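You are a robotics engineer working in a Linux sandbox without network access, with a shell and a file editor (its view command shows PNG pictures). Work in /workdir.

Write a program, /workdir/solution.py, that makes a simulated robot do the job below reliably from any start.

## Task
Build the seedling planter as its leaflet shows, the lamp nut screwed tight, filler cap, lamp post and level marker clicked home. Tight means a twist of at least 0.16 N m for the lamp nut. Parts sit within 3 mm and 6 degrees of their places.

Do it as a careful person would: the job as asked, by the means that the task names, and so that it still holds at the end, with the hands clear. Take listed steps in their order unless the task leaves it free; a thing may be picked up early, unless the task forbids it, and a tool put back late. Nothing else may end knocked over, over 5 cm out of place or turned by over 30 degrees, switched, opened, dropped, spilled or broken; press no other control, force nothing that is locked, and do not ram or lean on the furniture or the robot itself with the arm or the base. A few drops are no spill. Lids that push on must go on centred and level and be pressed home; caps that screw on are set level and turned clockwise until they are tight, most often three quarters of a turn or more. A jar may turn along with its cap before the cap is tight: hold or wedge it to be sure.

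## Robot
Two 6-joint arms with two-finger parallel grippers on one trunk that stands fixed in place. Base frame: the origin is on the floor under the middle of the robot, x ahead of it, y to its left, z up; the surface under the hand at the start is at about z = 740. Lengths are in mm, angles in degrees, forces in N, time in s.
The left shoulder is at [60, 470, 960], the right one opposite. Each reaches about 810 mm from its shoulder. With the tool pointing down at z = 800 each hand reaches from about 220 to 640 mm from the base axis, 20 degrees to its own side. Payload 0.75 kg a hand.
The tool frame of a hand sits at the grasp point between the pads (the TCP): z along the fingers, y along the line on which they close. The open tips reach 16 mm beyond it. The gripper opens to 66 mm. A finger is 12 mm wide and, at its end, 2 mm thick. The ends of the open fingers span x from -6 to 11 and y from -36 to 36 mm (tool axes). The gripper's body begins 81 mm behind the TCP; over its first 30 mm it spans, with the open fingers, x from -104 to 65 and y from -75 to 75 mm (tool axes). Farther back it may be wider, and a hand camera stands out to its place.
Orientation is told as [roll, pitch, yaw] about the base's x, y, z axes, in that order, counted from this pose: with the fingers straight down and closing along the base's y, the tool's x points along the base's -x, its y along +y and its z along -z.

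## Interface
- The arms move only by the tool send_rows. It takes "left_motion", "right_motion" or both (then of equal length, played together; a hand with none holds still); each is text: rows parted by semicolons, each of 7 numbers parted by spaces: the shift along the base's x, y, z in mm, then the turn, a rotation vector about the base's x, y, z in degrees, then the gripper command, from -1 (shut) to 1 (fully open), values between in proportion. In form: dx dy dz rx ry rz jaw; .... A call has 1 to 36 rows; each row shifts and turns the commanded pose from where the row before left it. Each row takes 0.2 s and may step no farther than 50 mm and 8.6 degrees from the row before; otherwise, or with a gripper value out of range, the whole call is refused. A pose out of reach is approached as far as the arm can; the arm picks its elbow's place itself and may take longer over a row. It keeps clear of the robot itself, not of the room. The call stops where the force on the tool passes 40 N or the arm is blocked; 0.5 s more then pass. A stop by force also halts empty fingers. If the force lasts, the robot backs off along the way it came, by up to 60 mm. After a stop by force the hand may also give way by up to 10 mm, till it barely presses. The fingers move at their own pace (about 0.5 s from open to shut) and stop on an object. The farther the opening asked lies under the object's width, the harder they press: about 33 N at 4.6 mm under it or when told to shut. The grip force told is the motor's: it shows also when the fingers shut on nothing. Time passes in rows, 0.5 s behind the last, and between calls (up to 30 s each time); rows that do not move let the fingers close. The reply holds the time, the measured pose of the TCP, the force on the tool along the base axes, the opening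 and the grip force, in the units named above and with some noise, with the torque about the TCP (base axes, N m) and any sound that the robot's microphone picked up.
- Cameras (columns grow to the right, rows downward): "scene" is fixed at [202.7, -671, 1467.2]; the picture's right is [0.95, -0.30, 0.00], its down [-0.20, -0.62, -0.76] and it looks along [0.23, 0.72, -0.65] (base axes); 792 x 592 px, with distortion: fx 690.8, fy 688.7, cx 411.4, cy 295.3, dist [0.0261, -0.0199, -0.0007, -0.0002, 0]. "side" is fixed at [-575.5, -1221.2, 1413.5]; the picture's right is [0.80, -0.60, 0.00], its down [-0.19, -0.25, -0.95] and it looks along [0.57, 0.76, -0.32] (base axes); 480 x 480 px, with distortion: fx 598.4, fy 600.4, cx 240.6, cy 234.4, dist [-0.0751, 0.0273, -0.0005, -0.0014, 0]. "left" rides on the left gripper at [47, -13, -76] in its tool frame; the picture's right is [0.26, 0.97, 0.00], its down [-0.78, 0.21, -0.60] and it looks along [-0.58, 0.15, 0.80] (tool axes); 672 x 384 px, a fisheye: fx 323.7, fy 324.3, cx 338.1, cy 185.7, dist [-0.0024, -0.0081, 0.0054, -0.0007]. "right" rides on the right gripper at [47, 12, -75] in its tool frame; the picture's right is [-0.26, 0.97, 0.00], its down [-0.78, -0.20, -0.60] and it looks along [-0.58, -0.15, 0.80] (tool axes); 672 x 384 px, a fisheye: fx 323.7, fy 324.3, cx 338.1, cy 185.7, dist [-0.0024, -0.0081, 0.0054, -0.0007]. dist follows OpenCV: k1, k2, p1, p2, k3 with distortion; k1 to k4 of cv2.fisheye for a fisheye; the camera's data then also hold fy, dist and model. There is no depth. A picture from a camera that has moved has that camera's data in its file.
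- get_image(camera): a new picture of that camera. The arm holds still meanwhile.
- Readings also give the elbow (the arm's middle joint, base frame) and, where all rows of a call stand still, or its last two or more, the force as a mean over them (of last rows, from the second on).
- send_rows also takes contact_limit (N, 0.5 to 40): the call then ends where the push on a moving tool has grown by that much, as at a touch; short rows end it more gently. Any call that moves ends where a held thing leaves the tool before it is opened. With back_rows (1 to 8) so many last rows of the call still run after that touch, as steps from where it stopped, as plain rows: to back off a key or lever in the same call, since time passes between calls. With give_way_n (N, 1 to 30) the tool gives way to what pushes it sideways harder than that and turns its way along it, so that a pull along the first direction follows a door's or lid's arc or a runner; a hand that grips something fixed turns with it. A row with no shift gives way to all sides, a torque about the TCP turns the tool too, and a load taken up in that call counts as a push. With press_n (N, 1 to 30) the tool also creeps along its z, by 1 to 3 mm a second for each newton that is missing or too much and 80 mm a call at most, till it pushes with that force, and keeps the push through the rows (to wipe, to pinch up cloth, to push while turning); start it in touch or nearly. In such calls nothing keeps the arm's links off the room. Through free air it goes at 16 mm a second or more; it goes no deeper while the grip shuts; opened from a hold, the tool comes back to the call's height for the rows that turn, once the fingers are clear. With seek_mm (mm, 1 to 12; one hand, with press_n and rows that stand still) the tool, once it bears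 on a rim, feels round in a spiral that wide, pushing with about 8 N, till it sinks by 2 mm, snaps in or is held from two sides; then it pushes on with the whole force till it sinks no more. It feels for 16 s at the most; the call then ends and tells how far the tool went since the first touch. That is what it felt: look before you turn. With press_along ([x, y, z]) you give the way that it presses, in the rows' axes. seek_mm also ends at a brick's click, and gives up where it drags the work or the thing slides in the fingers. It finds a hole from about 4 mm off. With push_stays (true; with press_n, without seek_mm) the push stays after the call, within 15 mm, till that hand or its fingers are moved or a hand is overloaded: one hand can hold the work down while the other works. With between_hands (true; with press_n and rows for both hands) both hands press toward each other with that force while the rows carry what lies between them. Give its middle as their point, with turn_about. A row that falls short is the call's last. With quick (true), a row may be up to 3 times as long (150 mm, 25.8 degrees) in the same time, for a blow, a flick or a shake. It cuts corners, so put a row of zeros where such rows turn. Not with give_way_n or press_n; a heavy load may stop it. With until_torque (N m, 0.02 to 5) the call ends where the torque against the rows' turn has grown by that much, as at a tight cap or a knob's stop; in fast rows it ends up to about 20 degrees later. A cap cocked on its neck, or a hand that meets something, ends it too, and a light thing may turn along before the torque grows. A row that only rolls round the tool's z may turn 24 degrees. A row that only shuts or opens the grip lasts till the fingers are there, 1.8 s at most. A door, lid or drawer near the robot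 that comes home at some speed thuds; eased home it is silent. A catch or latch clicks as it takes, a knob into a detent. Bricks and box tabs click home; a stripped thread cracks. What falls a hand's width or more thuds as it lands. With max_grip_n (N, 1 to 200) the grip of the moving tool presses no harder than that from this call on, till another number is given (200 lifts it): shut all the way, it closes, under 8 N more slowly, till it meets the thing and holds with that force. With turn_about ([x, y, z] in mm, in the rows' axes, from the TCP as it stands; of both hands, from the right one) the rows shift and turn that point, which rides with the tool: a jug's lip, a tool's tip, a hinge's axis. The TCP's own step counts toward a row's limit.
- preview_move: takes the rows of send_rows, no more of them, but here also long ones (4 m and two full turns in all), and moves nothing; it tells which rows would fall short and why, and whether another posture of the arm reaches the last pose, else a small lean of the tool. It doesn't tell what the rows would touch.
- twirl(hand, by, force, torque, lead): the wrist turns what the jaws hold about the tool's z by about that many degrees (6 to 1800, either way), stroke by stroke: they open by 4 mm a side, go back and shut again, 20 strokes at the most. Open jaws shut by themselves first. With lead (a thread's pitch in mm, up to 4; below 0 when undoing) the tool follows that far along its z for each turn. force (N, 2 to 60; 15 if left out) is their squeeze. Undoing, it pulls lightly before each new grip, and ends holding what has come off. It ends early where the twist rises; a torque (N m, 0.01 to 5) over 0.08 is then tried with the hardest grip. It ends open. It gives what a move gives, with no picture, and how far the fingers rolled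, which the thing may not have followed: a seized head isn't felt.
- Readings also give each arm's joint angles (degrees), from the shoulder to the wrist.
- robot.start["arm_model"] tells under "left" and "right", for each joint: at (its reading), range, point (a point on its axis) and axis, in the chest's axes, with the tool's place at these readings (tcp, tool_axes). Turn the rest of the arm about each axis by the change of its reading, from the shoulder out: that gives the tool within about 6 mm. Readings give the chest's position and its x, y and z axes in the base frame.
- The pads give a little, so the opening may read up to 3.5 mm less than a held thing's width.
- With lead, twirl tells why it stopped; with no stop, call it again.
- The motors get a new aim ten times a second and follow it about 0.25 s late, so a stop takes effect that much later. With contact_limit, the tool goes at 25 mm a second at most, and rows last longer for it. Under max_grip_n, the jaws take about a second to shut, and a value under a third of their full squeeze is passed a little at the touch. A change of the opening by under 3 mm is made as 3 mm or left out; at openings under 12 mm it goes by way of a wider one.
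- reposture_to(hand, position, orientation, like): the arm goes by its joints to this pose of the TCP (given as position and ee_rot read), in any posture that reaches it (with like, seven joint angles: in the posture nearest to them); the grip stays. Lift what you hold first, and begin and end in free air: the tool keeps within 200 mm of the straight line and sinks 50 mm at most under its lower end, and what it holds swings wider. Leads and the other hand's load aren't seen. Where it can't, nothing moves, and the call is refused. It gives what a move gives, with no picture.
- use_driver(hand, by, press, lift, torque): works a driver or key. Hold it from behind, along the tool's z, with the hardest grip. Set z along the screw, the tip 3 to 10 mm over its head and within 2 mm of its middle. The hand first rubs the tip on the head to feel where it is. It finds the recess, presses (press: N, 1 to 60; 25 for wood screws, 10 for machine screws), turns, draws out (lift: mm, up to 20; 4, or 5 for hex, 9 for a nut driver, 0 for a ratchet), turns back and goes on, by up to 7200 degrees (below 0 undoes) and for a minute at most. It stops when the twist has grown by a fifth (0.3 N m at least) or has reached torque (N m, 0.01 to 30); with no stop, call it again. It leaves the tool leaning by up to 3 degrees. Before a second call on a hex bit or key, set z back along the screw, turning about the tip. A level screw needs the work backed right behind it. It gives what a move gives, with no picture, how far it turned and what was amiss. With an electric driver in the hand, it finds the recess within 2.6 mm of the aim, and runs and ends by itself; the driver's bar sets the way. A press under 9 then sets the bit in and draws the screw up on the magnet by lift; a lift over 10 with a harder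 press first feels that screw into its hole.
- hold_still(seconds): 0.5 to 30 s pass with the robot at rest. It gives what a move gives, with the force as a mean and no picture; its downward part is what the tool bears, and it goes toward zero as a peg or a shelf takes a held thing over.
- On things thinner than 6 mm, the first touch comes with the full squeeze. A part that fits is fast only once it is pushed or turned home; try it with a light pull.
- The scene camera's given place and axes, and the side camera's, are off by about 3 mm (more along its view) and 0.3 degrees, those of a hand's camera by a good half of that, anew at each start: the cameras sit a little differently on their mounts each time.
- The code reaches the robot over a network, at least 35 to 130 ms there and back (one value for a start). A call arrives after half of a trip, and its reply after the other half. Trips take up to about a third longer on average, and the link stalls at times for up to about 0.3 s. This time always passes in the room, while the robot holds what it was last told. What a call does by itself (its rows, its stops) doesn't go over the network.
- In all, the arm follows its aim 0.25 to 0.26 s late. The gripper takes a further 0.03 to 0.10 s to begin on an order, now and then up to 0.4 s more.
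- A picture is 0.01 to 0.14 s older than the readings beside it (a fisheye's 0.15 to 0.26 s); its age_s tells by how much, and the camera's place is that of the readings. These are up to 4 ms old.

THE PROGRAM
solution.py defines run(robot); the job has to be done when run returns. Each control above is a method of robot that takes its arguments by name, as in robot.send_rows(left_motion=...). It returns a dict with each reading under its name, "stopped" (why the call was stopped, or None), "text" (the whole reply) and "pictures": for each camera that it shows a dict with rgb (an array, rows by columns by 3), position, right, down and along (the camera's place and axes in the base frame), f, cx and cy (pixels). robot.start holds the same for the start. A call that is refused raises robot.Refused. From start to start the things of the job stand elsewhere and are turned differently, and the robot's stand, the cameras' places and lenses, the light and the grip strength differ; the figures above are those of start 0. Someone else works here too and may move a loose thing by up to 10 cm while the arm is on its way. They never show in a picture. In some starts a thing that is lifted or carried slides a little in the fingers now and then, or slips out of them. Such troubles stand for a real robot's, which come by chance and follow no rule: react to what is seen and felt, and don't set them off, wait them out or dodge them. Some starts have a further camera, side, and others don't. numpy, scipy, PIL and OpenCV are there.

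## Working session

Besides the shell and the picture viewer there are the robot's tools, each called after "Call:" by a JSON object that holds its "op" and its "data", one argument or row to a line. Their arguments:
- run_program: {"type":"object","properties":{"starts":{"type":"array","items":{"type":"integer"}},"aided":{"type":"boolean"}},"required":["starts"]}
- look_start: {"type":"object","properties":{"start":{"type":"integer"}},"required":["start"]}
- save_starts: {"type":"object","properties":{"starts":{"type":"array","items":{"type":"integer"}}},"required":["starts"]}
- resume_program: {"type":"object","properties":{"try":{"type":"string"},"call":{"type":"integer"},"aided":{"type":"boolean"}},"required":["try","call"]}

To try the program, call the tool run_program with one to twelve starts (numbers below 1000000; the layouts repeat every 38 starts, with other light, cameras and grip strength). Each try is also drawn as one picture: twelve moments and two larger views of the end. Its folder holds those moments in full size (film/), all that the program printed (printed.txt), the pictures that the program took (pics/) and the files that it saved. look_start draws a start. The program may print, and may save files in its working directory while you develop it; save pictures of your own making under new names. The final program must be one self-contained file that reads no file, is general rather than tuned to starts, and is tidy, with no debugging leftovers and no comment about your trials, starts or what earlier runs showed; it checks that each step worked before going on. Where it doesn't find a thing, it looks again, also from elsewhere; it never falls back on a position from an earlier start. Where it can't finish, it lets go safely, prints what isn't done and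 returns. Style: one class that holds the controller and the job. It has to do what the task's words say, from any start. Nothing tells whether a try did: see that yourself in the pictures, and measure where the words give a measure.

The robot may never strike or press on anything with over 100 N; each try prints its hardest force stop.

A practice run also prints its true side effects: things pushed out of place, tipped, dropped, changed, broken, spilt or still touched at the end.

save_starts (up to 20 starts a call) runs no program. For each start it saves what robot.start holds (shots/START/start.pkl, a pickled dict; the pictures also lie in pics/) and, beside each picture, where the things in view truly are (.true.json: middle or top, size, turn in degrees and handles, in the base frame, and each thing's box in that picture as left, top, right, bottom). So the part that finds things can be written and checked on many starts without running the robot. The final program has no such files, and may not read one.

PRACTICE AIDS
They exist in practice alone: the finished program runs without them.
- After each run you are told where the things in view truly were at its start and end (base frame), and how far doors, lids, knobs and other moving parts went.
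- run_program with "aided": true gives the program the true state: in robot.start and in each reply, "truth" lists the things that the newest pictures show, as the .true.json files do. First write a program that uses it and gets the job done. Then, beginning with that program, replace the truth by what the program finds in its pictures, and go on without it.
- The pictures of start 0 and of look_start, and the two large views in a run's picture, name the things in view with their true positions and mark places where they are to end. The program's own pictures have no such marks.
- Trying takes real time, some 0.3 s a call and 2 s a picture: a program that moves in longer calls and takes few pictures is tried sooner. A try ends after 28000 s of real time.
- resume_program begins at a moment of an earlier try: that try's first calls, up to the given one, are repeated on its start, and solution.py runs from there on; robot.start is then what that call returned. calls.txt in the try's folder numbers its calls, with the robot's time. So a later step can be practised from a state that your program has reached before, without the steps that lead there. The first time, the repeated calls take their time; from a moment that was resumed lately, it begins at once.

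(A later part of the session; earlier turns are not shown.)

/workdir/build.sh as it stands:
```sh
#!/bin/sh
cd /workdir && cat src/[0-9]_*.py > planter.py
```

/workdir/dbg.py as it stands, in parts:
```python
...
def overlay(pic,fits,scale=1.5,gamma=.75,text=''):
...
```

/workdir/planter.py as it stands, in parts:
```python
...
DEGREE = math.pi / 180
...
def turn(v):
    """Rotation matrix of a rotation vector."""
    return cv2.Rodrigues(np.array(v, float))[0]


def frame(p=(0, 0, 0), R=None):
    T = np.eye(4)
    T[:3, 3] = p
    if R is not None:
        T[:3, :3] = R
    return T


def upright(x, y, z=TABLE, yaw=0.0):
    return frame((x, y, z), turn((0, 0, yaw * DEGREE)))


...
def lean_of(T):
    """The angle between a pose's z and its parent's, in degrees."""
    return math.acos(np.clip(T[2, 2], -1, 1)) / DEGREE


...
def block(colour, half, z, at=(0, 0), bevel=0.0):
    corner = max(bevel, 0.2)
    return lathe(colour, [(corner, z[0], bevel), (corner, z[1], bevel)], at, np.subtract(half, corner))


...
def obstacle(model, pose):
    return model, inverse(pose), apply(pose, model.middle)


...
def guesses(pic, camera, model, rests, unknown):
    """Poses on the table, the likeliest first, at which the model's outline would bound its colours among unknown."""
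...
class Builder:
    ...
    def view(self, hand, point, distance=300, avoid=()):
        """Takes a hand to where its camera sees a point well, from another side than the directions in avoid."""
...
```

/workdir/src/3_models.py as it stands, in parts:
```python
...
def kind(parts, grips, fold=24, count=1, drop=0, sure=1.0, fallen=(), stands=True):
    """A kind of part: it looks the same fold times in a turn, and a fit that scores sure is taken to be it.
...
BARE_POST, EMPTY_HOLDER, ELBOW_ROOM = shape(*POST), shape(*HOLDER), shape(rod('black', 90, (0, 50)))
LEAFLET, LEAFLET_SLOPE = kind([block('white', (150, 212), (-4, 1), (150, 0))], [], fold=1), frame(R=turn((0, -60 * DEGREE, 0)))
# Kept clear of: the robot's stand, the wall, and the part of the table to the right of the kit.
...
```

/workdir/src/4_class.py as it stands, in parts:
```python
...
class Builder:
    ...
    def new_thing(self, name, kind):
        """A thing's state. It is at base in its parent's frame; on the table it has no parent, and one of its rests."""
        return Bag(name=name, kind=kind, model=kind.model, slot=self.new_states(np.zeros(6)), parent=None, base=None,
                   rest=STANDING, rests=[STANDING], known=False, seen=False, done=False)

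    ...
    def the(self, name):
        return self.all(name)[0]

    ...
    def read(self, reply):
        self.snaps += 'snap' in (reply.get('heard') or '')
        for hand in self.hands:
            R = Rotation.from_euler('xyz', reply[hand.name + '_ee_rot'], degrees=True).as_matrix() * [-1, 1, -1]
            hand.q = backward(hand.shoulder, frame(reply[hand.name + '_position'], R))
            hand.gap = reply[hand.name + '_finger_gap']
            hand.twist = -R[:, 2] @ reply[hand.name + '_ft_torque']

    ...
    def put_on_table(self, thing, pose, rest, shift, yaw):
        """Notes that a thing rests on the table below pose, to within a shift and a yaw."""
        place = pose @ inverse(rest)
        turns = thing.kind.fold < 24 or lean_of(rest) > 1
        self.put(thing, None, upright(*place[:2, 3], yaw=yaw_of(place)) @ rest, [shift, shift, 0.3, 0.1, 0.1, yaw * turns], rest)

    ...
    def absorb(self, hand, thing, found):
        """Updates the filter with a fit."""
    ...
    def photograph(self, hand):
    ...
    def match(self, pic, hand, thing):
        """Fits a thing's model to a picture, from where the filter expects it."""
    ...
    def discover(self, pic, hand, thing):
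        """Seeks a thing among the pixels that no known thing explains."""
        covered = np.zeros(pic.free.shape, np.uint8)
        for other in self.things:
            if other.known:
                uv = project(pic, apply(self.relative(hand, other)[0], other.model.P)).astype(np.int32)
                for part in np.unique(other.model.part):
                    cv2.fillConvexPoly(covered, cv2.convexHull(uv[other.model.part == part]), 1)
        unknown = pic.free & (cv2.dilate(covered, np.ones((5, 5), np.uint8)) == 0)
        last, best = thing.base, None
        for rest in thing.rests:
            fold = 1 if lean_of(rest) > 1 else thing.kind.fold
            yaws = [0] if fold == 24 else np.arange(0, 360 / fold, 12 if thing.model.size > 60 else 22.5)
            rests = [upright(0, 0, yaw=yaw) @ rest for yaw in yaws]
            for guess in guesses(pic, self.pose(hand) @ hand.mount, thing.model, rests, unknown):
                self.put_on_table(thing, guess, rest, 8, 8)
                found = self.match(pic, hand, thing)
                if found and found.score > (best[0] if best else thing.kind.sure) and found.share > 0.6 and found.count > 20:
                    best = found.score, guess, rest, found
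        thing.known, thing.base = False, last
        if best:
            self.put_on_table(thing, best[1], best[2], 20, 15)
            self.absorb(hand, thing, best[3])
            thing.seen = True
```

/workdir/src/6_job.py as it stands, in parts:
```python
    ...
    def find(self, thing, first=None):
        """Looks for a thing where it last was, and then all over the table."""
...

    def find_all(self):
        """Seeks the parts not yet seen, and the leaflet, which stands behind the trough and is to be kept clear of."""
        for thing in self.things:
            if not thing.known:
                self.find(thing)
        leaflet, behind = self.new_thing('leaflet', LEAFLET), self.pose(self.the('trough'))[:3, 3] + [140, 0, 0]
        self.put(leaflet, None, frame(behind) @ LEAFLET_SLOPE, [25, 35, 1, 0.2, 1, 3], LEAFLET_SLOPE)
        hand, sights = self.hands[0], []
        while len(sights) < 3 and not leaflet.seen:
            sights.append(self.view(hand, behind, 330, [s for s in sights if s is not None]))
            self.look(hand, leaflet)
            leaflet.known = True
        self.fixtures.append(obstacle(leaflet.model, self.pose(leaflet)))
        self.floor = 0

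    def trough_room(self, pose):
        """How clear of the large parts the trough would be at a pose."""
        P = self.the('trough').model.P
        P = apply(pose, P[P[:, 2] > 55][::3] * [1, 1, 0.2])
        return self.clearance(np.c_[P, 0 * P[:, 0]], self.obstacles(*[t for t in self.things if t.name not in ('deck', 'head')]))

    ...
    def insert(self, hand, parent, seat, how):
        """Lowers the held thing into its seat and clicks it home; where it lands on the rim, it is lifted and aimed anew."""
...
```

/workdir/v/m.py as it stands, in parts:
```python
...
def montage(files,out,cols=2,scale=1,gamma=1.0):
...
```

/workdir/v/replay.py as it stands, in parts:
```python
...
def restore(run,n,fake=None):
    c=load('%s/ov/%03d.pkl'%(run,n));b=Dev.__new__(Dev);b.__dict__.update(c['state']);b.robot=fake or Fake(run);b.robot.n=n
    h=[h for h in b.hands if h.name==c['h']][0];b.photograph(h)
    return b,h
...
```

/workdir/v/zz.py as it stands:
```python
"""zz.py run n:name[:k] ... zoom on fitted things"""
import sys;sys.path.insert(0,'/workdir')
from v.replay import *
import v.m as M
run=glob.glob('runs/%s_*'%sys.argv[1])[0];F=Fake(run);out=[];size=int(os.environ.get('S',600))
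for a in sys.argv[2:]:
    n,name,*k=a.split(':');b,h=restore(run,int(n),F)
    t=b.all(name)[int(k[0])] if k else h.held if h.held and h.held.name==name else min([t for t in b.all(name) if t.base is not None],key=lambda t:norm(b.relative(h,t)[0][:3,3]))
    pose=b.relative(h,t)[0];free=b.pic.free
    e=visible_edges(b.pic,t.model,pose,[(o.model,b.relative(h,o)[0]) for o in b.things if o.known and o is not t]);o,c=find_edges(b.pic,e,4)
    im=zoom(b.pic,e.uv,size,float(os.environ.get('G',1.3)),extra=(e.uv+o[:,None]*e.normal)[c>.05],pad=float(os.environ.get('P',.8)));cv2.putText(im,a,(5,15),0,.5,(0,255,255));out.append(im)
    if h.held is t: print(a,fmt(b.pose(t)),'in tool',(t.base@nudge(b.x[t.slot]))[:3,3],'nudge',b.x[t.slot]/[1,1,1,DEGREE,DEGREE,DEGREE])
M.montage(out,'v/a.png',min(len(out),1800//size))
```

View /workdir/v/a.png

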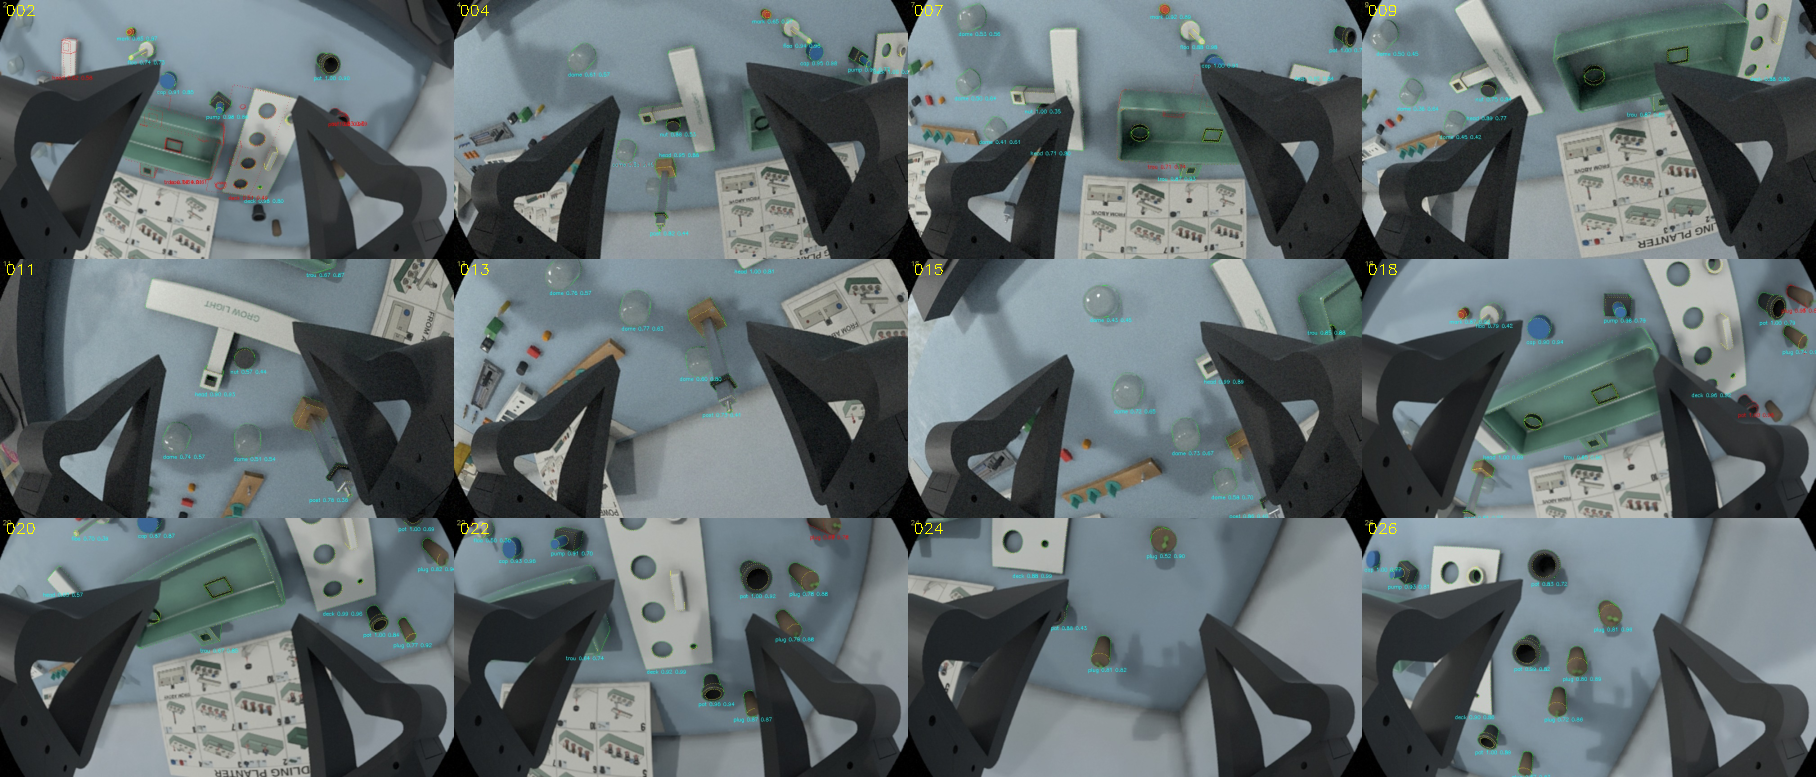

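```bash
cd /workdir && python - <<'E'
s=open('src/6_job.py').read()
a=s.index("    def find_all(self");b=s.index("    def trough_room(")
s=s[:a]+'''    def find_all(self):
        """Seeks the parts not yet seen, and the leaflet, which stands behind the trough and is to be kept clear of."""
        for thing in self.things:
            if not thing.known:
                self.find(thing)
        leaflet, behind = self.new_thing('leaflet', LEAFLET), self.pose(self.the('trough'))[:3, 3] + [160, 0, 0]
        hand, sights = self.hands[0], []
        while len(sights) < 3 and not leaflet.known:
            sights.append(self.view(hand, behind - [130, 0, 0], 300, [s for s in sights if s is not None]))
            self.try_places(self.photograph(hand), hand, leaflet,
                            [(frame(behind + [x, y, 0]) @ LEAFLET_SLOPE, LEAFLET_SLOPE)
                             for x in (-20, 0, 20) for y in range(-100, 101, 25)])
        self.fixtures.append(obstacle(leaflet.model, self.pose(leaflet) if leaflet.known else frame(behind) @ LEAFLET_SLOPE))
        self.floor = 0

'''+s[b:]
open('src/6_job.py','w').write(s)
s=open('src/4_class.py').read()
a=s.index("        last, best = thing.base, None\n        for rest in thing.rests:")
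s=s[:a]+'''        places = []
        for rest in thing.rests:
            fold = 1 if lean_of(rest) > 1 else thing.kind.fold
            yaws = [0] if fold == 24 else np.arange(0, 360 / fold, 12 if thing.model.size > 60 else 22.5)
            rests = [upright(0, 0, yaw=yaw) @ rest for yaw in yaws]
            places += [(guess, rest) for guess in guesses(pic, self.pose(hand) @ hand.mount, thing.model, rests, unknown)]
        self.try_places(pic, hand, thing, places)

    def try_places(self, pic, hand, thing, places):
        """Fits a thing from each of these (pose, rest) on the table, and takes the best fit if that is sure."""
        last, best = (thing.base, thing.rest), None
        for pose, rest in places:
            self.put_on_table(thing, pose, rest, 8, 8)
            found = self.match(pic, hand, thing)
            if found and found.score > (best[0].score if best else thing.kind.sure) and found.share > 0.6 and found.count > 20:
                best = found, pose, rest
        thing.known, (thing.base, thing.rest) = False, last
        if best:
            self.put_on_table(thing, *best[1:], 20, 15)
            self.absorb(hand, thing, best[0])
            thing.seen = True

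'''
open('src/4_class.py','w').write(s)
s=open('src/3_models.py').read()
s=s.replace("LEAFLET, LEAFLET_SLOPE = kind([block('white', (150, 212), (-4, 1), (150, 0))], [], fold=1), frame(R=turn((0, -60 * DEGREE, 0)))","LEAFLET = kind([block('white', (150, 212), (-4, 1), (150, 0))], [], fold=1, sure=0.8)\nLEAFLET_SLOPE = frame(R=turn((0, -60 * DEGREE, 0)))")
open('src/3_models.py','w').write(s)
E
./build.sh; cat > v/t22.py <<'E'
import sys;sys.path.insert(0,'/workdir')
from v.replay import *
import v.m as M
out=[]
for run in ('runs/026_start3','runs/026_start9'):
  for n in (7,9,18,20):
    b,h=restore(run,n);b.fits=[]
    leaflet, behind = b.new_thing('leaflet', LEAFLET), b.pose(b.the('trough'))[:3, 3] + [160, 0, 0]
    b.try_places(b.pic,h,leaflet,[(frame(behind + [x, y, 0]) @ LEAFLET_SLOPE, LEAFLET_SLOPE) for x in (-20, 0, 20) for y in range(-100, 101, 25)])
    print(n,leaflet.seen,leaflet.known and fmt(b.pose(leaflet)),[('%.2f %.2f'%(f.score,f.share)) for _,f,_ in sorted(b.fits,key=lambda e:-e[1].score)[:8]])
    out.append(overlay(b.pic,sorted(b.fits,key=lambda e:-e[1].score)[:1],.66))
M.montage(out,'v/a.png',4)
E
python v/t22.py
```

```text
7 False False ['1.40 0.27', '1.40 0.27', '1.40 0.27', '1.40 0.27', '1.40 0.27', '1.40 0.27', '1.40 0.27', '1.40 0.27']
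9 False False ['0.92 0.55', '0.92 0.55', '0.92 0.55', '0.91 0.54', '0.91 0.55', '0.91 0.55', '0.91 0.55', '0.91 0.55']
18 False False ['1.46 0.13', '1.46 0.13', '1.46 0.13', '1.46 0.13', '0.91 0.14', '0.87 0.14', '0.86 0.13', '0.74 0.15']
20 False False ['1.06 0.56', '1.06 0.56', '1.06 0.56', '1.06 0.56', '1.06 0.56', '1.06 0.56', '1.06 0.56', '1.06 0.56']
7 False False ['1.41 0.58', '1.41 0.58', '1.41 0.58', '1.41 0.58', '1.41 0.58', '1.41 0.58', '1.41 0.58', '1.41 0.58']
9 True (728.3,22.7,740.0 y0.9 l60.0) ['0.88 0.61', '0.88 0.61', '0.88 0.61', '0.87 0.61', '0.87 0.61', '0.87 0.61', '0.87 0.61', '0.87 0.61']
18 False False ['1.46 0.32', '1.46 0.32', '1.46 0.32', '1.46 0.32', '1.46 0.32', '1.46 0.32', '1.46 0.32', '1.46 0.32']
20 False False ['1.25 0.51', '1.25 0.51', '1.25 0.51', '1.25 0.51', '1.25 0.51', '1.25 0.51', '1.25 0.51', '1.25 0.51']
```

```bash
cd /workdir && python - <<'E'
s=open('src/4_class.py').read()
s=s.replace("def try_places(self, pic, hand, thing, places):","def try_places(self, pic, hand, thing, places, share=0.6):")
s=s.replace("takes the best fit if that is sure.","takes the best fit that is sure and shows that share of it.")
s=s.replace("found.share > 0.6 and found.count > 20","found.share > share and found.count > 20")
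open('src/4_class.py','w').write(s)
s=open('src/6_job.py').read()
s=s.replace("for x in (-20, 0, 20) for y in range(-100, 101, 25)])","for x in (-15, 15) for y in range(-90, 91, 30)], 0.4)")
open('src/6_job.py','w').write(s)
E
./build.sh
```

```text
(no output)
```

Call:
{"op": "run_program", "data": {
  "starts": [3,9],
  "aided": true
}}

```text
start 3: the program ran to its end; ended at 1016 s after 506 calls; force stops 0; side effects: none; picture: runs/027_start3/film.png
truly, at the start (base frame, mm): planter trough middle [564.0, 49.0, 771.0], turned -88.0 degrees; water pump middle [443.0, 155.0, 765.0], turned -123.0 degrees; level float middle [413.0, 79.0, 782.0], turned -72.0 degrees; planter deck middle [526.0, 291.0, 757.0], turned 3.0 degrees; net pot middle [397.0, 400.0, 760.0], turned -111.0 degrees; seedling plug middle [339.0, 442.0, 770.0], turned -87.0 degrees; grow dome middle [443.0, -327.0, 760.0], turned -103.0 degrees; net pot middle [516.0, 432.0, 760.0], turned -98.0 degrees; seedling plug middle [419.0, 470.0, 770.0], turned -7.0 degrees; grow dome middle [431.0, -400.0, 760.0], turned -99.0 degrees; net pot middle [602.0, 398.0, 760.0], turned -82.0 degrees; seedling plug middle [594.0, 469.0, 770.0], turned 33.0 degrees; grow dome middle [565.0, -410.0, 760.0], turned -111.0 degrees; net pot middle [784.0, 348.0, 760.0], turned -86.0 degrees; seedling plug middle [532.0, 511.0, 770.0], turned 30.0 degrees; grow dome middle [743.0, -279.0, 760.0], turned -78.0 degrees
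truly, at the end (base frame, mm): planter trough middle [387.0, -4.0, 771.0], turned -180.0 degrees; water pump middle [432.0, -14.0, 771.0], turned -180.0 degrees; level float middle [282.0, -15.0, 788.0], turned -71.0 degrees; planter deck middle [387.0, 13.0, 813.0], turned -180.0 degrees; net pot middle [281.0, 34.0, 795.0], turned -100.0 degrees; seedling plug middle [339.0, 442.0, 770.0], turned -87.0 degrees; grow dome middle [443.0, -327.0, 760.0], turned -103.0 degrees; net pot middle [351.0, 34.0, 794.0], turned -97.0 degrees; seedling plug middle [419.0, 470.0, 770.0], turned -7.0 degrees; grow dome middle [431.0, -400.0, 760.0], turned -99.0 degrees; net pot middle [425.0, 38.0, 814.0], turned -64.0 degrees; seedling plug middle [594.0, 469.0, 770.0], turned 33.0 degrees; grow dome middle [565.0, -410.0, 760.0], turned -111.0 degrees; net pot middle [784.0, 348.0, 760.0], turned -86.0 degrees; seedling plug middle [532.0, 511.0, 770.0], turned 30.0 degrees; grow dome middle [743.0, -279.0, 760.0], turned -78.0 degrees
l !pot[] d=[0. 0. 0. 0. 0. 0.]
#496    drive l 23 mv [ -11.    11.7  -18.9    6.2  -21.3 -152.6] err [ 0.1  -0.08 -0.03 -0.38  0.09  0.3 ] tcp [-0.1 -0.3  0.8] 
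#497  look l !pot[] d=[0. 0. 0. 0. 0. 0.]
#498    drive l 12 mv [-14.7 -50.5  48.3   1.   17.  -15.1] err [ 0.34 -0.07 -0.27 -0.17  0.21  0.34] tcp [0.6 0.7 1.7] 
#499    drive r 15 mv [ -3.5  46.2 -46.   -0.1  -0.2 -83.8] err [ 0.14 -0.2   0.38  0.   -0.08  0.08] tcp [-1.6  0.9 -0.4] 
#500  look r !pot[] d=[0. 0. 0. 0. 0. 0.]
#501    drive r 15 mv [  3.3  -2.7  10.    7.9   5.4 -78.7] err [ 0.2   0.24 -0.21 -0.18 -0.08  0.11] tcp [ 0.9  1.  -0.9] 
#502  look r !pot[] d=[0. 0. 0. 0. 0. 0.]
#503    drive r 23 mv [ -4.7  10.3 -16.9  -4.  -20.6 136. ] err [-0.19  0.21 -0.42  0.08  0.27 -0.07] tcp [ 1.1 -1.4  0.2] 
#504  look r !pot[] d=[0. 0. 0. 0. 0. 0.]
Trouble: the pot is not to be found.
Not done: fit the pot, fit the pot, fit the plug, fit the plug, fit the plug, fit the plug, fit the dome, fit the dome, fit the dome, fit the dome, fit the post, fit the head, fit the nut, tighten the nut.
#505    drive r 12 mv [  4.9 -53.7  52.8  -3.8  15.3  26.2] err [-0.03 -0.27  0.15  0.33 -0.2  -0.18] tcp [-0.4  0.9  0.3] 
#506    drive l 1 mv [-0.2  0.4 -0.   0.2 -0.3 -0.4] err [ 0.11  0.46 -0.01 -0.22  0.12  0.13] tcp [-0.2 -0.2 -1.8] 
#506 CHECKPOINT end t=1016 real 1213
trough(390.8,16.7,739.9 y-179.7 l0.2); deck(390.1,16.0,795.4 y-179.7 l0.1); head(478.4,-252.7,740.2 y176.5 l0.2); post(690.9,-292.5,740.3 y0.1 l0.4); pump(436.2,-11.2,745.8 y-179.5 l0.3); pot(425.5,38.9,740.0 y-179.7 l0.0); pot(354.2,37.3,774.2 y-179.7 l0.8); pot(284.6,37.5,774.8 y-179.7 l0.2); pot(789.3,353.2,740.2 y0.0 l0.3); plug(341.2,447.2,740.2 y-0.0 l0.1); plug(596.6,474.7,740.1 y-0.0 l0.1); plug(421.7,475.1,739.9 y0.0 l0.0); plug(534.2,517.6,740.0 y0.0 l0.2); dome(448.2,-323.6,739.9 y-0.0 l0.1); dome(750.0,-276.4,739.9 y-0.0 l0.0); dome(435.5,-400.5,740.2 y0.0 l0.0); dome(569.4,-408.7,740.0 y-0.0 l0.0);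 float(285.9,-13.7,745.9 y-179.7 l0.2); cap(495.0,-13.5,806.4 y-179.7 l1.3); nut(324.1,-235.0,739.8 y-0.0 l0.1); marker(286.0,-14.2,822.0 y-179.7 l0.7)
left off [ 0.49  0.47 -0.29 -0.65 -0.93 -0.61] sag [ 0.   -0.02 -0.04 -0.04 -0.3   0.  ] shift [-3.04  3.5   0.78] lag [-0.08 -0.16 -0.05 -0.9  -0.39 -0.3   0.17  0.86  0.4   0.03  0.12  0.15]
right off [-0.78 -0.2   0.46  2.83  0.34  3.98] sag [ 0.   -0.01 -0.04 -0.25 -0.44  0.  ] shift [ 7.56 -0.09  0.78] lag [-0.08 -0.15 -0.06 -0.71 -0.35 -0.3   0.14  0.97  0.3   0.08  0.17  0.22]

start 9: the program ran to its end; ended at 1016 s after 537 calls; force stops 0; side effects: none; picture: runs/027_start9/film.png
truly, at the start (base frame, mm): planter trough middle [573.0, 55.0, 771.0], turned -89.0 degrees; water pump middle [449.0, 174.0, 765.0], turned -114.0 degrees; level float middle [381.0, 10.0, 782.0], turned -91.0 degrees; planter deck middle [543.0, 297.0, 757.0], turned 3.0 degrees; net pot middle [303.0, 339.0, 760.0], turned -66.0 degrees; seedling plug middle [442.0, 516.0, 770.0], turned -89.0 degrees; grow dome middle [354.0, -363.0, 760.0], turned -99.0 degrees; net pot middle [402.0, 419.0, 760.0], turned -61.0 degrees; seedling plug middle [523.0, 492.0, 770.0], turned -77.0 degrees; grow dome middle [484.0, -409.0, 760.0], turned -82.0 degrees; net pot middle [524.0, 419.0, 760.0], turned -96.0 degrees; seedling plug middle [601.0, 480.0, 770.0], turned 3.0 degrees; grow dome middle [603.0, -373.0, 760.0], turned -71.0 degrees; net pot middle [734.0, 363.0, 760.0], turned -108.0 degrees; seedling plug middle [789.0, 445.0, 770.0], turned 55.0 degrees; grow dome middle [761.0, -356.0, 760.0], turned -71.0 degrees
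truly, at the end (base frame, mm): planter trough middle [394.0, 15.0, 771.0], turned -177.0 degrees; water pump middle [439.0, 7.0, 771.0], turned 3.0 degrees; level float middle [290.0, -2.0, 788.0], turned -99.0 degrees; planter deck middle [392.0, 34.0, 813.0], turned -177.0 degrees; net pot middle [287.0, 50.0, 795.0], turned 164.0 degrees; seedling plug middle [442.0, 516.0, 770.0], turned -89.0 degrees; grow dome middle [354.0, -363.0, 760.0], turned -99.0 degrees; net pot middle [355.0, 52.0, 814.0], turned -66.0 degrees; seedling plug middle [523.0, 492.0, 770.0], turned -77.0 degrees; grow dome middle [484.0, -409.0, 760.0], turned -82.0 degrees; net pot middle [524.0, 419.0, 760.0], turned -96.0 degrees; seedling plug middle [601.0, 480.0, 770.0], turned 3.0 degrees; grow dome middle [603.0, -373.0, 760.0], turned -71.0 degrees; net pot middle [734.0, 363.0, 760.0], turned -108.0 degrees; seedling plug middle [789.0, 445.0, 770.0], turned 55.0 degrees; grow dome middle [761.0, -356.0, 760.0], turned -71.0 degrees
 [ 25.  -12.6  16.6 -15.   -1.8 -53. ] err [ 0.17  0.12  0.05 -0.06 -0.17  0.36] tcp [-0.7  1.1 -1.3] 
#527  look r !pot[] d=[0. 0. 0. 0. 0. 0.]
#528    drive r 23 mv [-25.4   6.6   4.3  15.8 -38.1 105.1] err [ 0.05 -0.11  0.03  0.21 -0.52  0.02] tcp [1.4 1.  1.9] 
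#529  look r !pot[] d=[0. 0. 0. 0. 0. 0.]
#530    drive r 11 mv [ -3.3 -18.9  15.2 -15.8  31.5  46.1] err [ 0.16 -0.22  0.33 -0.35 -0.28  0.27] tcp [-0.7 -0.2 -0.1] 
#531  look r !pot[] d=[0. 0. 0. 0. 0. 0.]
#532    drive r 20 mv [  -1.7  -14.5   19.9    0.2   -5.2 -121.8] err [ 0.17 -0.29  0.23  0.05 -0.2   0.21] tcp [-0.8  1.   0.6] 
#533  look r !pot[] d=[0. 0. 0. 0. 0. 0.]
#534    drive r 15 mv [-18.8  29.3 -27.3  28.8 -20.4  44.5] err [-0.11 -0.2   0.37 -0.04  0.   -0.15] tcp [-1.6 -1.  -0.3] 
#535  look r !pot[] d=[0. 0. 0. 0. 0. 0.]
Trouble: the pot is not to be found.
Not done: fit the pot, fit the pot, fit the pot, fit the plug, fit the plug, fit the plug, fit the plug, fit the dome, fit the dome, fit the dome, fit the dome, fit the post, fit the head, fit the nut, tighten the nut.
#536    drive r 12 mv [ 15.3 -50.2  39.2 -28.6  29.6  71.9] err [ 0.08 -0.63  0.05  0.14 -0.16 -0.29] tcp [-0.2  0.8  2.4] 
#537    drive l 1 mv [ 0.2  0.6  0.  -0.2 -0.4  0.4] err [-0.14  0.72  0.04  0.22  0.39 -0.38] tcp [-1.1  0.5 -3. ] 
#537 CHECKPOINT end t=1016 real 1195
trough(394.1,24.2,739.6 y-177.8 l0.3); deck(394.1,23.9,795.5 y-178.0 l0.4); head(511.2,-297.0,739.1 y178.5 l0.0); post(680.1,-310.9,739.2 y88.9 l0.1); pump(440.4,-2.4,745.6 y-177.6 l0.6); pot(288.6,42.1,774.7 y-178.0 l1.0); pot(535.0,408.6,740.2 y0.0 l0.4); pot(745.7,348.5,739.8 y0.0 l0.3); pot(358.7,46.2,740.0 y-178.1 l0.0); plug(534.9,482.2,740.7 y-0.0 l0.2); plug(614.0,469.1,741.1 y-0.0 l0.4); plug(803.2,429.5,741.5 y-0.0 l0.3); plug(454.5,507.7,740.8 y0.0 l0.3); dome(348.0,-374.2,739.9 y0.0 l0.0); dome(595.5,-386.8,739.6 y-0.0 l0.0); dome(476.4,-419.5,739.7 y0.0 l0.0); dome(753.3,-372.8,739.1 y-0.0 l0.0); float(290.7,-9.2,745.8 y-177.8 l0.3); cap(499.9,-2.5,806.3 y-178.0 l0.4); nut(549.4,-253.9,739.1 y0.0 l0.1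); marker(290.8,-9.0,822.2 y-178.0 l0.9)
left off [ 0.87  0.59 -0.71 -6.58  1.39  0.15] sag [ 0.   -0.04 -0.03 -0.1  -0.1   0.  ] shift [12.2   3.8   1.26] lag [-0.08 -0.15 -0.05 -0.51 -0.4  -0.3   0.13  0.71  0.47  0.05  0.17  0.16]
right off [ 0.1   0.29 -0.08 -4.22 -0.88  0.34] sag [ 0.    0.02 -0.1  -0.11 -0.28  0.  ] shift [-13.04   0.09  -0.63] lag [-0.08 -0.14 -0.08 -0.56 -0.28 -0.3   0.13  0.83  0.43  0.11  0.1   0.2 ]
```

```bash
cd /workdir; grep -v "  drive" runs/027_start3/printed.txt | cut -c1-230 | head -190
```

```text
#0 CHECKPOINT survey  t=0 real 0
#2  look l  +trough(548,45)[0.91/0.86/229] +deck(528,289)[0.98/0.75/295] +pump(445,153)[0.94/0.76/96] +plug(342,444)[0.71/0.89/90] +float(415,77)[0.93/0.96/102]
#4  look r  +head(476,-256)[0.90/0.87/212] +post(691,-295)[0.80/0.48/194] +nut(321,-239)[1.00/0.91/58]
#7  look r  +dome(447,-327)[0.69/0.65/74] +dome(748,-275)[0.63/0.73/62] +dome(437,-403)[0.46/0.69/65] +cap(442,14)[0.94/0.99/53] +marker(408,-45)[0.73/0.97/48]
#9  look r  +dome(569,-409)[0.50/0.57/74]
#11  look r 
#13  look r 
#15  look r 
#18  look l  +pot(604,401)[0.93/0.81/85] +pot(518,435)[0.88/0.72/85]
#20  look l  +pot(399,403)[0.90/0.81/84] +plug(597,474)[0.79/0.88/68] +plug(422,483)[0.70/0.66/79]
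#22  look l  +pot(788,351)[1.00/0.57/66] +plug(535,516)[0.81/0.76/68]
#24  look l 
#26  look l 
#26 CHECKPOINT find_all  t=40 real 53
#28 CHECKPOINT fetch_trough  t=44 real 58
#28 PICK pump (445.8,158.3,739.9 y57.8 l0.1) left cost 1.3 tilt 20 [-41.  35.  10.   7.  26. -12.]
#30  look l pump[0.80/0.63/96] d=[ 0.3  0.2 -0.1 -0.  -0.  -0.1]
#34  grip 0 gap 33.2 F 20.8
#36  look l pump[0.81/0.57/79] d=[-0.2  0.2  0.2 -0.2  0.4 -0.3]
#36 SET DOWN pump (262.0,160.0,740.0 y57.8 l0.0)
#38  look l pump[0.92/0.68/79] d=[ 0.8  0.5  0.5 -0.6 -0.2  0.2]
#40  grip 51 gap 51.1 F 0.0
#41 PICK float (415.7,81.3,740.1 y-0.0 l0.1) left cost 0.0 tilt 0 [-48.  48. -23.   1.  65. -32.]
#43  look l float[0.97/0.87/90] d=[ 0.   0.7  0.1 -0.  -0.   0. ]
#46  grip 0 gap 7.0 F 21.1
#48  look l float[0.98/0.80/43] d=[ 0.3  0.2  0.8  0.1 -0.4  0. ]
#48 SET DOWN float (262.0,240.0,740.0 y-0.0 l0.0)
#50  look l float[0.86/0.81/43] d=[-0.4  1.  -0.9 -0.2 -0.2 -0. ]
#52  grip 25 gap 24.8 F 0.0
#53 PICK cap (444.2,15.6,739.9 y-0.0 l0.0) left cost 0.4 tilt 10 [-53.  59. -37.   8.  62. 141.]
#55  look l cap[1.00/0.92/58] d=[-0.2  0.4  0.1  0.   0.  -0. ]
#59  grip 0 gap 31.5 F 21.0
#61  look l cap[0.77/0.50/39] d=[-0.2  0.   0.4  0.4  0.7 -0. ]
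#61 SET DOWN cap (262.0,-100.0,740.0 y-0.0 l0.0)
#64  look l cap[0.95/0.77/39] d=[ 0.7  0.7 -0.4  0.2 -0.3 -0.1]
#66  grip 50 gap 49.7 F 0.1
#67 PICK marker (409.7,-43.1,740.3 y-0.0 l0.0) right cost 0.0 tilt 0 [ 52.  54. -29.  -3.  64.  92.]
#70  look r marker[0.94/0.91/48] d=[ 0.3  0.3  0.   0.  -0.   0. ]
#74  grip 0 gap 15.0 F 20.8
#76  look r marker[0.82/0.66/22] d=[-0.3  0.2  0.5  0.9  0.6  0. ]
#76 SET DOWN marker (302.0,-160.0,740.0 y-0.0 l0.0)
#78  look r marker[0.77/0.71/22] d=[-0.3 -1.   0.3  0.1 -0.  -0.1]
#80  grip 33 gap 32.5 F 0.1
#81 PICK trough (549.6,52.8,739.9 y-88.2 l0.1) right cost 0.2 tilt 10 [  42.   59.  -45.   -9.   69. -143.]
#83  look r trough[0.68/0.85/181] d=[ 0.3 -0.1  0.   0.  -0.  -0. ]
#88  grip 0 gap 5.9 F 21.1
#91  grip 30 gap 30.4 F 1.6
#94  look r trough[0.81/0.64/195] d=[ 1.8 -9.   0.   0.   0.   2.9]
#94 PICK trough (384.4,81.9,740.0 y-154.4 l0.0) left cost 0.2 tilt 10 [-40.  38.  -5.  12.  54. -71.]
#97  look l trough[1.00/0.87/36] d=[-0.3 -0.7 -0.1 -0.  -0.   0. ]
#102  grip 0 gap 5.9 F 21.2
#105  grip 30 gap 30.1 F 0.3
#108  look l trough[1.00/0.93/181] d=[ 0.4 -0.3 -0.1  0.  -0.  -0.9]
#108 CHECKPOINT fit_in pump t=202 real 235
#108 PICK pump (263.0,160.6,739.8 y-121.5 l0.0) left cost 0.7 tilt 10 [-55.  31.  16.  -4.  53. -19.]
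#110  look l pump[1.00/0.89/105] d=[-0.1  0.  -0.   0.  -0.  -0.5]
#113  grip 0 gap 33.2 F 21.0
#115  look l pump[0.99/0.66/82] d=[ 0.  -0.2  0.8  0.4  0.3  0.4]
#117  look l pump[0.81/0.49/69] d=[-0.4 -0.5  0.5  0.3  0.3 -0.2] trough[0.88/0.75/134] d=[-0.1 -0.3 -0.   0.   0.   0.1]
#121  look l pump[0.66/0.15/73] d=[ 0.1 -0.3  0.2  0.2  0.  -0. ] trough[0.84/0.73/96] d=[ 0.3 -0.6  0.   0.   0.   0. ]
#121  miss pump [-0.1  0.5  1.9  0.3 -0.1  0.1]
#122  miss pump [ 0.3 -0.   1.7 -0.4 -0.   0.1]
#123  grip 43 gap 43.0 F 0.1
#125  look l pump[0.80/0.72/79] d=[ 0.1 -0.4  0.1  0.   0.2  0.3] trough[0.75/0.58/152] d=[ 0.5 -0.2  0.  -0.   0.   0.1]
#125  miss pump [-0.3 -0.2  0.1  0.   0.2  0.2]
#125 CHECKPOINT fit_in float t=232 real 273
#125 PICK float (262.8,241.3,740.0 y-0.3 l0.0) left cost 0.0 tilt 0 [-50.  16.  39.   1.  36.  42.]
#127  look l float[0.88/0.45/92] d=[ 0.6 -0.1  0.   0.  -0.   0. ]
#134  grip 0 gap 6.6 F 21.4
#136  look l float[0.80/0.23/40] d=[ 0.  -0.4  0.5 -0.3  0.  -0. ]
#138  look l float[0.98/0.04/41] d=[ 0.1 -0.2  1.  -0.  -0.2 -0. ] trough[0.91/0.92/99] d=[-0.  -0.5 -0.  -0.  -0.   0. ]
#141  look l float[0.65/0.01/20] d=[-0.1  0.6  0.1 -0.1 -0.  -0. ] trough[1.00/0.94/78] d=[-0.1 -0.3  0.  -0.  -0.   0. ]
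#141  miss float [ 0.1  1.1  2.1 -0.1  0.  -0.2]
#142  miss float [ 0.2  0.5  0.7 -0.1 -0.1 -0.1]
#143  grip 17 gap 16.8 F 0.1
#145  look l float[0.91/0.20/78] d=[ 0.4 -0.4  0.1 -0.  -0.  -0. ] trough[0.83/0.92/106] d=[ 0.3 -0.  -0.  -0.  -0.  -0. ]
#145  miss float [ 0.1 -0.3  0.1 -0.  -0.   0. ]
#145 CHECKPOINT fit_in deck t=269 real 318
#145 PICK deck (529.3,295.4,739.7 y2.8 l0.2) left cost 0.4 tilt 10 [-18.  50. -22.  -3.  72. -18.]
#147  look l deck[0.93/0.97/162] d=[ 0.1  0.   0.  -0.  -0.  -0.1]
#151  grip 0 gap 11.5 F 21.1
#153  look l deck[0.93/0.86/56] d=[ 0.2 -0.1  0.8 -0.4 -0.1  0.1]
#155  look l deck[0.94/0.67/56] d=[ 0.2  0.5 -0.2 -0.2 -0.2 -0.1] trough[0.80/0.94/35] d=[-0.1 -0.3 -0.  -0.  -0.   0. ]
#159  look l deck[0.95/0.64/44] d=[ 0.  -0.   0.3 -0.  -0.1 -0. ] trough[0.54/0.73/39] d=[-0.1 -0.   0.   0.  -0.   0. ]
#159  miss deck [ 0.9 -1.7 20.8 -0.3 -0.3 -0. ]
#160  miss deck [ 0.2 -1.5  1.9 -0.   0.   0.1]
#161  grip 21 gap 20.6 F 0.0
#163  look l deck[1.00/0.96/74] d=[ 0.7 -2.   1.3 -2.3 -0.2 -0.1] trough[0.79/0.71/77] d=[ 0.1 -0.2  0.1 -0.  -0.   0.1]
#163  miss deck [ 0.6 -1.9  1.2 -2.3 -0.2 -0.1]
#163 CHECKPOINT fit_in marker t=299 real 356
#163 PICK marker (302.8,-159.6,740.1 y0.2 l0.0) right cost 0.0 tilt 0 [53. 30. 21. -3. 39. 93.]
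#166  look r marker[0.92/0.89/48] d=[ 0.3  0.5  0.1  0.   0.  -0. ]
#173  grip 0 gap 15.0 F 20.8
#175  look r marker[0.86/0.75/22] d=[-0.2  0.4  0.4  0.8  0.5  0. ]
#177  look r marker[1.00/0.76/22] d=[ 0.9 -0.2 -0.6  0.3  0.2  0.1] deck[1.00/0.99/140] d=[ 0.1 -0.5  0.7 -0.3  0.1  0.2]
#180  look r marker[0.91/0.73/23] d=[-0.1  0.1 -0.1  0.3  0.1 -0. ] deck[1.00/0.92/143] d=[ 0.1  0.1  0.1 -0.2 -0.   0.1]
#180  miss marker [ 0.6 -0.4  2.2  0.2  0.2 -0.2]
   #183 send_rows   ['heard: snap']
#185  grip 25 gap 24.8 F 0.2
#187  look r marker[0.94/0.86/48] d=[-0.8 -0.2  0.2  0.2 -0.6  0. ] deck[1.00/0.87/111] d=[-0.  -0.1  0.2 -0.1  0.   0. ]
#187  miss marker [-0.7 -0.2  0.1  0.3 -0.6  0. ]
#187 CHECKPOINT fit_in cap t=336 real 402
#187 PICK cap (261.9,-101.6,739.9 y-90.0 l0.0) right cost 0.7 tilt 10 [ 59.  30.  21.  11.  32. 118.]
#189  look r cap[1.00/0.84/58] d=[-0.1  0.1  0.  -0.  -0.   0. ]
#193  grip 0 gap 31.5 F 21.5
#195  look r cap[0.95/0.83/37] d=[ 0.2  0.4 -0.   0.5 -0.4  0.1]
#197  look r cap[0.97/0.68/38] d=[ 0.2 -0.3 -0.6 -0.3 -0.4 -0.1] deck[1.00/0.88/136] d=[-0.2  0.2  0.3 -0.1  0.  -0. ]
#201  look r cap[0.89/0.66/38] d=[ 0.1  0.1  0.3 -0.1  0.  -0. ] deck[1.00/0.91/125] d=[-0.   2.7 -3.7  2.9 -0.  -0.3]
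#201  miss cap [-0.1 -0.6  4.  -1.7  1.5  0.3]
   #204 send_rows   ['heard: snap']
#206  grip 42 gap 41.6 F 0.1
#208  look r cap[1.00/0.97/58] d=[ 0.4 -0.1  0.2  0.6 -1.2  0.1] deck[1.00/0.95/149] d=[ 0.1 -0.   0.2 -0.1  0.   0.1]
#208  miss cap [ 0.3  0.   0.1  0.7 -1.2  0. ]
#208 CHECKPOINT fit_in pot t=366 real 448
#208 PICK pot (399.3,404.9,739.6 y0.0 l0.0) left cost 0.0 tilt 0 [-12.  20.  32.   1.  40. 109.]
#211  look l pot[1.00/0.46/76] d=[-42.3 -37.5   0.5  -0.1   0.   -0. ]
Trouble: the pot has been moved.
#211 PICK pot (357.0,367.4,740.1 y0.0 l0.0) left cost 0.0 tilt 0 [-21.  16.  38.   1.  37. 115.]
#213  look l pot[0.79/0.56/57] d=[-0.1 -0.1  0.1 -0.   0.   0. ]
#219  grip 0 gap 37.8 F 20.4
#221  look l pot[0.76/0.59/45] d=[-0.1 -0.2 -0.8 -0.2 -0.1 -0. ]
#223  look l pot[0.38/0.29/45] d=[-0.  -0.3 -0.4  0.   0.1 -0. ] deck[1.00/0.97/91] d=[ 0.2 -0.4  0.2  0.  -0.  -0.1]
#226  look l pot[0.70/0.41/37] d=[ 5.1  4.7  2.5  8.6 -9.  -0.1] deck[1.00/1.00/90] d=[-0.1 -0.   0.2  0.   0.   0.1]
#226  miss pot [ 4.6  6.2 26.1  9.  -8.8 -0.1]
#228  look l !pot[0.20/0.19/56] d=[-0.2  0.2  0.1  0.   0.   0. ] deck[1.00/0.94/82] d=[-0.1 -0.   0.1  0.  -0.  -0. ]
#231  look l !pot[0.16/0.19/50] d=[0.  0.1 0.1 0.  0.  0. ] deck[0.96/0.94/86] d=[-0.   0.2  0.1  0.  -0.   0. ]
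#231  miss pot [-0.1 -0.8 30.7 -0.1 -0.1  0.1]
#233  look l !pot[0.30/0.26/57] d=[-0.1  0.  -0.1  0.   0.  -0. ] deck[1.00/0.99/82] d=[ 0. -0.  0.  0. -0.  0.]
#236  look l pot[0.37/0.16/43] d=[ 0.1 -0.8  0.3 -0.2  0.2  0. ] deck[0.96/0.96/90] d=[ 0.1 -0.1  0.   0.  -0.   0. ]
#236  miss pot [ 2.   1.1 28.  -0.1 -0.   0.1]
#237  miss pot [ 0.5  0.   5.9  0.2 -0.   0.3]
#238  grip 49 gap 49.3 F 0.0
#240  look l pot[0.98/0.39/44] d=[ 0.3  0.3  0.9  0.1 -0.2  0. ] deck[0.97/0.96/96] d=[-0.1  0.1  0.1  0.  -0.   0. ]
#240  miss pot [ 0.4  0.1  0.8  0.1 -0.2 -0. ]
#240 CHECKPOINT fit_in pot t=414 real 517
#240 PICK pot (518.8,437.3,739.7 y0.0 l0.1) left cost 0.0 tilt 0 [-5. 36.  1.  1. 54. 26.]
#242  look l pot[0.95/0.76/60] d=[-0.   0.3  0.1 -0.  -0.  -0. ]
#246  grip 0 gap 37.8 F 20.5
#248  look l pot[0.84/0.60/45] d=[ 0.3  0.5  0.3  0.6 -0.5  0. ]
#250  look l pot[0.63/0.60/52] d=[-5.4  3.3  1.5  6.2 11.2 -0.2] deck[0.94/0.78/95] d=[ 0.2  0.1 -0.   0.   0.   0.1]
#253  look l !pot[0.36/0.18/36] d=[-0.3 -0.2 -0.  -0.   0.  -0.1] deck[1.00/0.71/104] d=[-0.2  0.1 -0.   0.   0.   0. ]
#253  miss pot [-2.   0.7 22.2  0.2  0.3 -0.2]
#254  miss pot [-0.6 -1.9  4.  -0.2  0.3  0.1]
#255  grip 49 gap 48.6 F 0.0
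#257  look l pot[1.00/0.62/42] d=[ 0.7  0.9  0.3 -0.2  0.7  0.1] deck[0.94/0.64/124] d=[-0.1  0.3  0.1  0.   0.   0.1]
#257  miss pot [ 0.8  0.6  0.3 -0.2  0.7  0. ]
#257 CHECKPOINT fit_in pot t=442 real 555
#257 PICK pot (605.0,404.1,740.2 y-0.0 l0.1) left cost 0.0 tilt 0 [ -7.  52. -30.   1.  69. -96.]
#259  look l pot[0.98/0.79/52] d=[ 0.6 -0.7 -0.1  0.   0.  -0. ]
#263  grip 0 gap 37.4 F 20.8
#265  look l pot[0.85/0.70/46] d=[ 0.1  0.3 -0.2  0.   0.1  0. ]
#267  look l pot[0.79/0.57/33] d=[-0.5 11.2 -1.2 17.7  0.   0.1] deck[0.98/0.90/110] d=[-0.2  0.1  0.   0.   0.   0. ]
#272  look l pot[0.79/0.45/33] d=[-0.1 -0.4 -0.1 -0.6  0.   0. ] deck[0.96/0.87/83] d=[-0.2  0.   0.   0.   0.  -0.1]
#272  miss pot [-0.1  1.7 23.4 -0.1  0.1  0.2]
#273  miss pot [ 3.9 -2.  23.3 -1.  -0.9  0.1]
#275  look l pot[0.81/0.66/32] d=[-0.   1.6  0.4  1.1 -0.1  0. ] deck[0.92/0.84/86] d=[-0.   0.1  0.   0.   0.  -0. ]
#282  look l pot[0.75/0.50/32] d=[-0.1  0.4  0.2  0.5  0.1 -0. ] deck[1.00/0.89/80] d=[-0.   0.1  0.   0.   0.  -0. ]
#282  miss pot [-2.7  0.6 24.1  0.7  0.4  0. ]
#283  miss pot [ 1.5 -5.1 23.2 -1.3 -0.5 -0.1]
#285  look l pot[0.81/0.73/31] d=[-0.   1.4  0.7  0.5 -0.   0. ] deck[0.95/0.85/83] d=[-0.  0.  0.  0. -0. -0.]
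#289  look l pot[0.68/0.56/31] d=[-0.2  0.1  0.5 -0.   0.1 -0. ] deck[0.95/0.89/77] d=[-0.1 -0.1  0.   0.   0.  -0. ]
#289  miss pot [ 0.3  3.5 24.   0.4  0.3  0.2]
#290  miss pot [ 4.3  0.2 16.5 -0.7 -0.9  0.3]
#291  grip 49 gap 49.3 F 0.0
#293  look l !pot[0.20/0.23/44] d=[-0.1  0.   0.   0.   0.  -0. ] deck[0.95/0.91/106] d=[-0.1  0.   0.   0.   0.  -0. ]
#293  miss pot [0. 0. 0. 0. 0. 0.]
#295  look l !pot[0.15/0.12/40] d=[ 0.1  0.2 -0.   0.  -0.   0. ] deck[0.93/0.86/61] d=[ 0.   0.2  0.   0.  -0.   0. ]
#295  miss pot [0. 0. 0. 0. 0. 0.]
Trouble: the pot does not sit in its place.
#297  look l !pot[] d=[0. 0. 0. 0. 0. 0.]
#299  look l !pot[] d=[0. 0. 0. 0. 0. 0.]
#301  look l !pot[] d=[0. 0. 0. 0. 0. 0.]
#303  look l !pot[] d=[0. 0. 0. 0. 0. 0.]
#305  look l !pot[] d=[0. 0. 0. 0. 0. 0.]
#307  look l !pot[] d=[0. 0. 0. 0. 0. 0.]
#309  look l !pot[] d=[0. 0. 0. 0. 0. 0.]
#311  look l !pot[] d=[0. 0. 0. 0. 0. 0.]
#314  look r !pot[] d=[0. 0. 0. 0. 0. 0.]
#317  look l !pot[] d=[0. 0. 0. 0. 0. 0.]
#320  look r !pot[] d=[0. 0. 0. 0. 0. 0.]
#322  look r !pot[] d=[0. 0. 0. 0. 0. 0.]
#325  look l !pot[] d=[0. 0. 0. 0. 0. 0.]
#327  look l !pot[0.36/0.34/85] d=[0. 0. 0. 0. 0. 0.]
#329  look l !pot[] d=[0. 0. 0. 0. 0. 0.]
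#332  look r !pot[] d=[0. 0. 0. 0. 0. 0.]
#334  look r !pot[] d=[0. 0. 0. 0. 0. 0.]
#336  look r !pot[] d=[0. 0. 0. 0. 0. 0.]
Trouble: the pot is not to be found.
#338  look r !pot[] d=[0. 0. 0. 0. 0. 0.]
#340  look r !pot[] d=[0. 0. 0. 0. 0. 0.]
```

```bash
cd /workdir && G=1.7 P=1.2 S=400 python v/zz.py 027_start3 221:pot 223:pot 226:pot 228:pot 248:pot 250:pot 265:pot 267:pot 272:pot 289:pot 293:pot 295:pot 2>&1 | tail -3; sed -i "s#glob.glob('runs/%s_\*'%sys.argv\[1\])#glob.glob('runs/%s*'%sys.argv[1])#" v/zz.py;  G=1.7 P=1.2 S=400 python v/zz.py 027_start3 221:pot 223:pot 226:pot 228:pot 248:pot 250:pot 265:pot 267:pot 272:pot 289:pot 293:pot 295:pot
```

```text
    run=glob.glob('runs/%s_*'%sys.argv[1])[0];F=Fake(run);out=[];size=int(os.environ.get('S',600))
        ~~~~~~~~~~~~~~~~~~~~~~~~~~~~~~~~~~^^^
IndexError: list index out of range
221:pot (359.0,366.4,761.6 y-0.1 l0.5) in tool [ 3.45 -0.03 50.13] nudge [-0.15 -0.18 -0.98 -0.18 -0.13 -0.  ]
223:pot (283.5,37.0,821.1 y0.1 l0.1) in tool [ 3.29 -0.35 50.74] nudge [-0.48 -0.06 -1.6  -0.18 -0.06 -0.  ]
226:pot (289.1,45.6,799.9 y-0.6 l12.8) in tool [10.16  0.06 48.19] nudge [-4.59 -4.76  1.07 -5.72  5.01 -0.01]
228:pot (284.5,39.9,818.2 y0.1 l0.4) in tool [10.16  0.06 48.19] nudge [-4.59 -4.76  1.07 -5.72  5.01 -0.01]
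248:pot (516.9,438.3,760.7 y0.1 l0.3) in tool [ 4.18  0.28 47.93] nudge [ 0.37  0.29  0.23  0.62 -0.55  0.  ]
250:pot (347.0,41.6,821.6 y0.5 l13.0) in tool [11.08  0.29 46.79] nudge [ 5.36 -2.61  1.15 -3.22 -6.59 -0.02]
265:pot (609.4,402.9,762.8 y0.2 l0.4) in tool [ 3.15  0.09 49.39] nudge [ 0.04  0.48 -0.17  0.01  0.13 -0.  ]
267:pot (424.9,49.4,822.5 y0.5 l17.3) in tool [-8.37 -0.06 50.57] nudge [ 0.19 -2.28 -3.2  -2.36  0.04 -0.01]
272:pot (425.2,40.9,797.4 y0.5 l0.2) in tool [-7.93 -0.12 50.64] nudge [ 0.26 -2.72 -3.11 -2.96  0.06 -0.02]
289:pot (425.7,42.6,798.0 y0.4 l0.5) in tool [-10.57   0.32  47.63] nudge [-0.19  0.79 -1.19 -0.99  0.29 -0.01]
```

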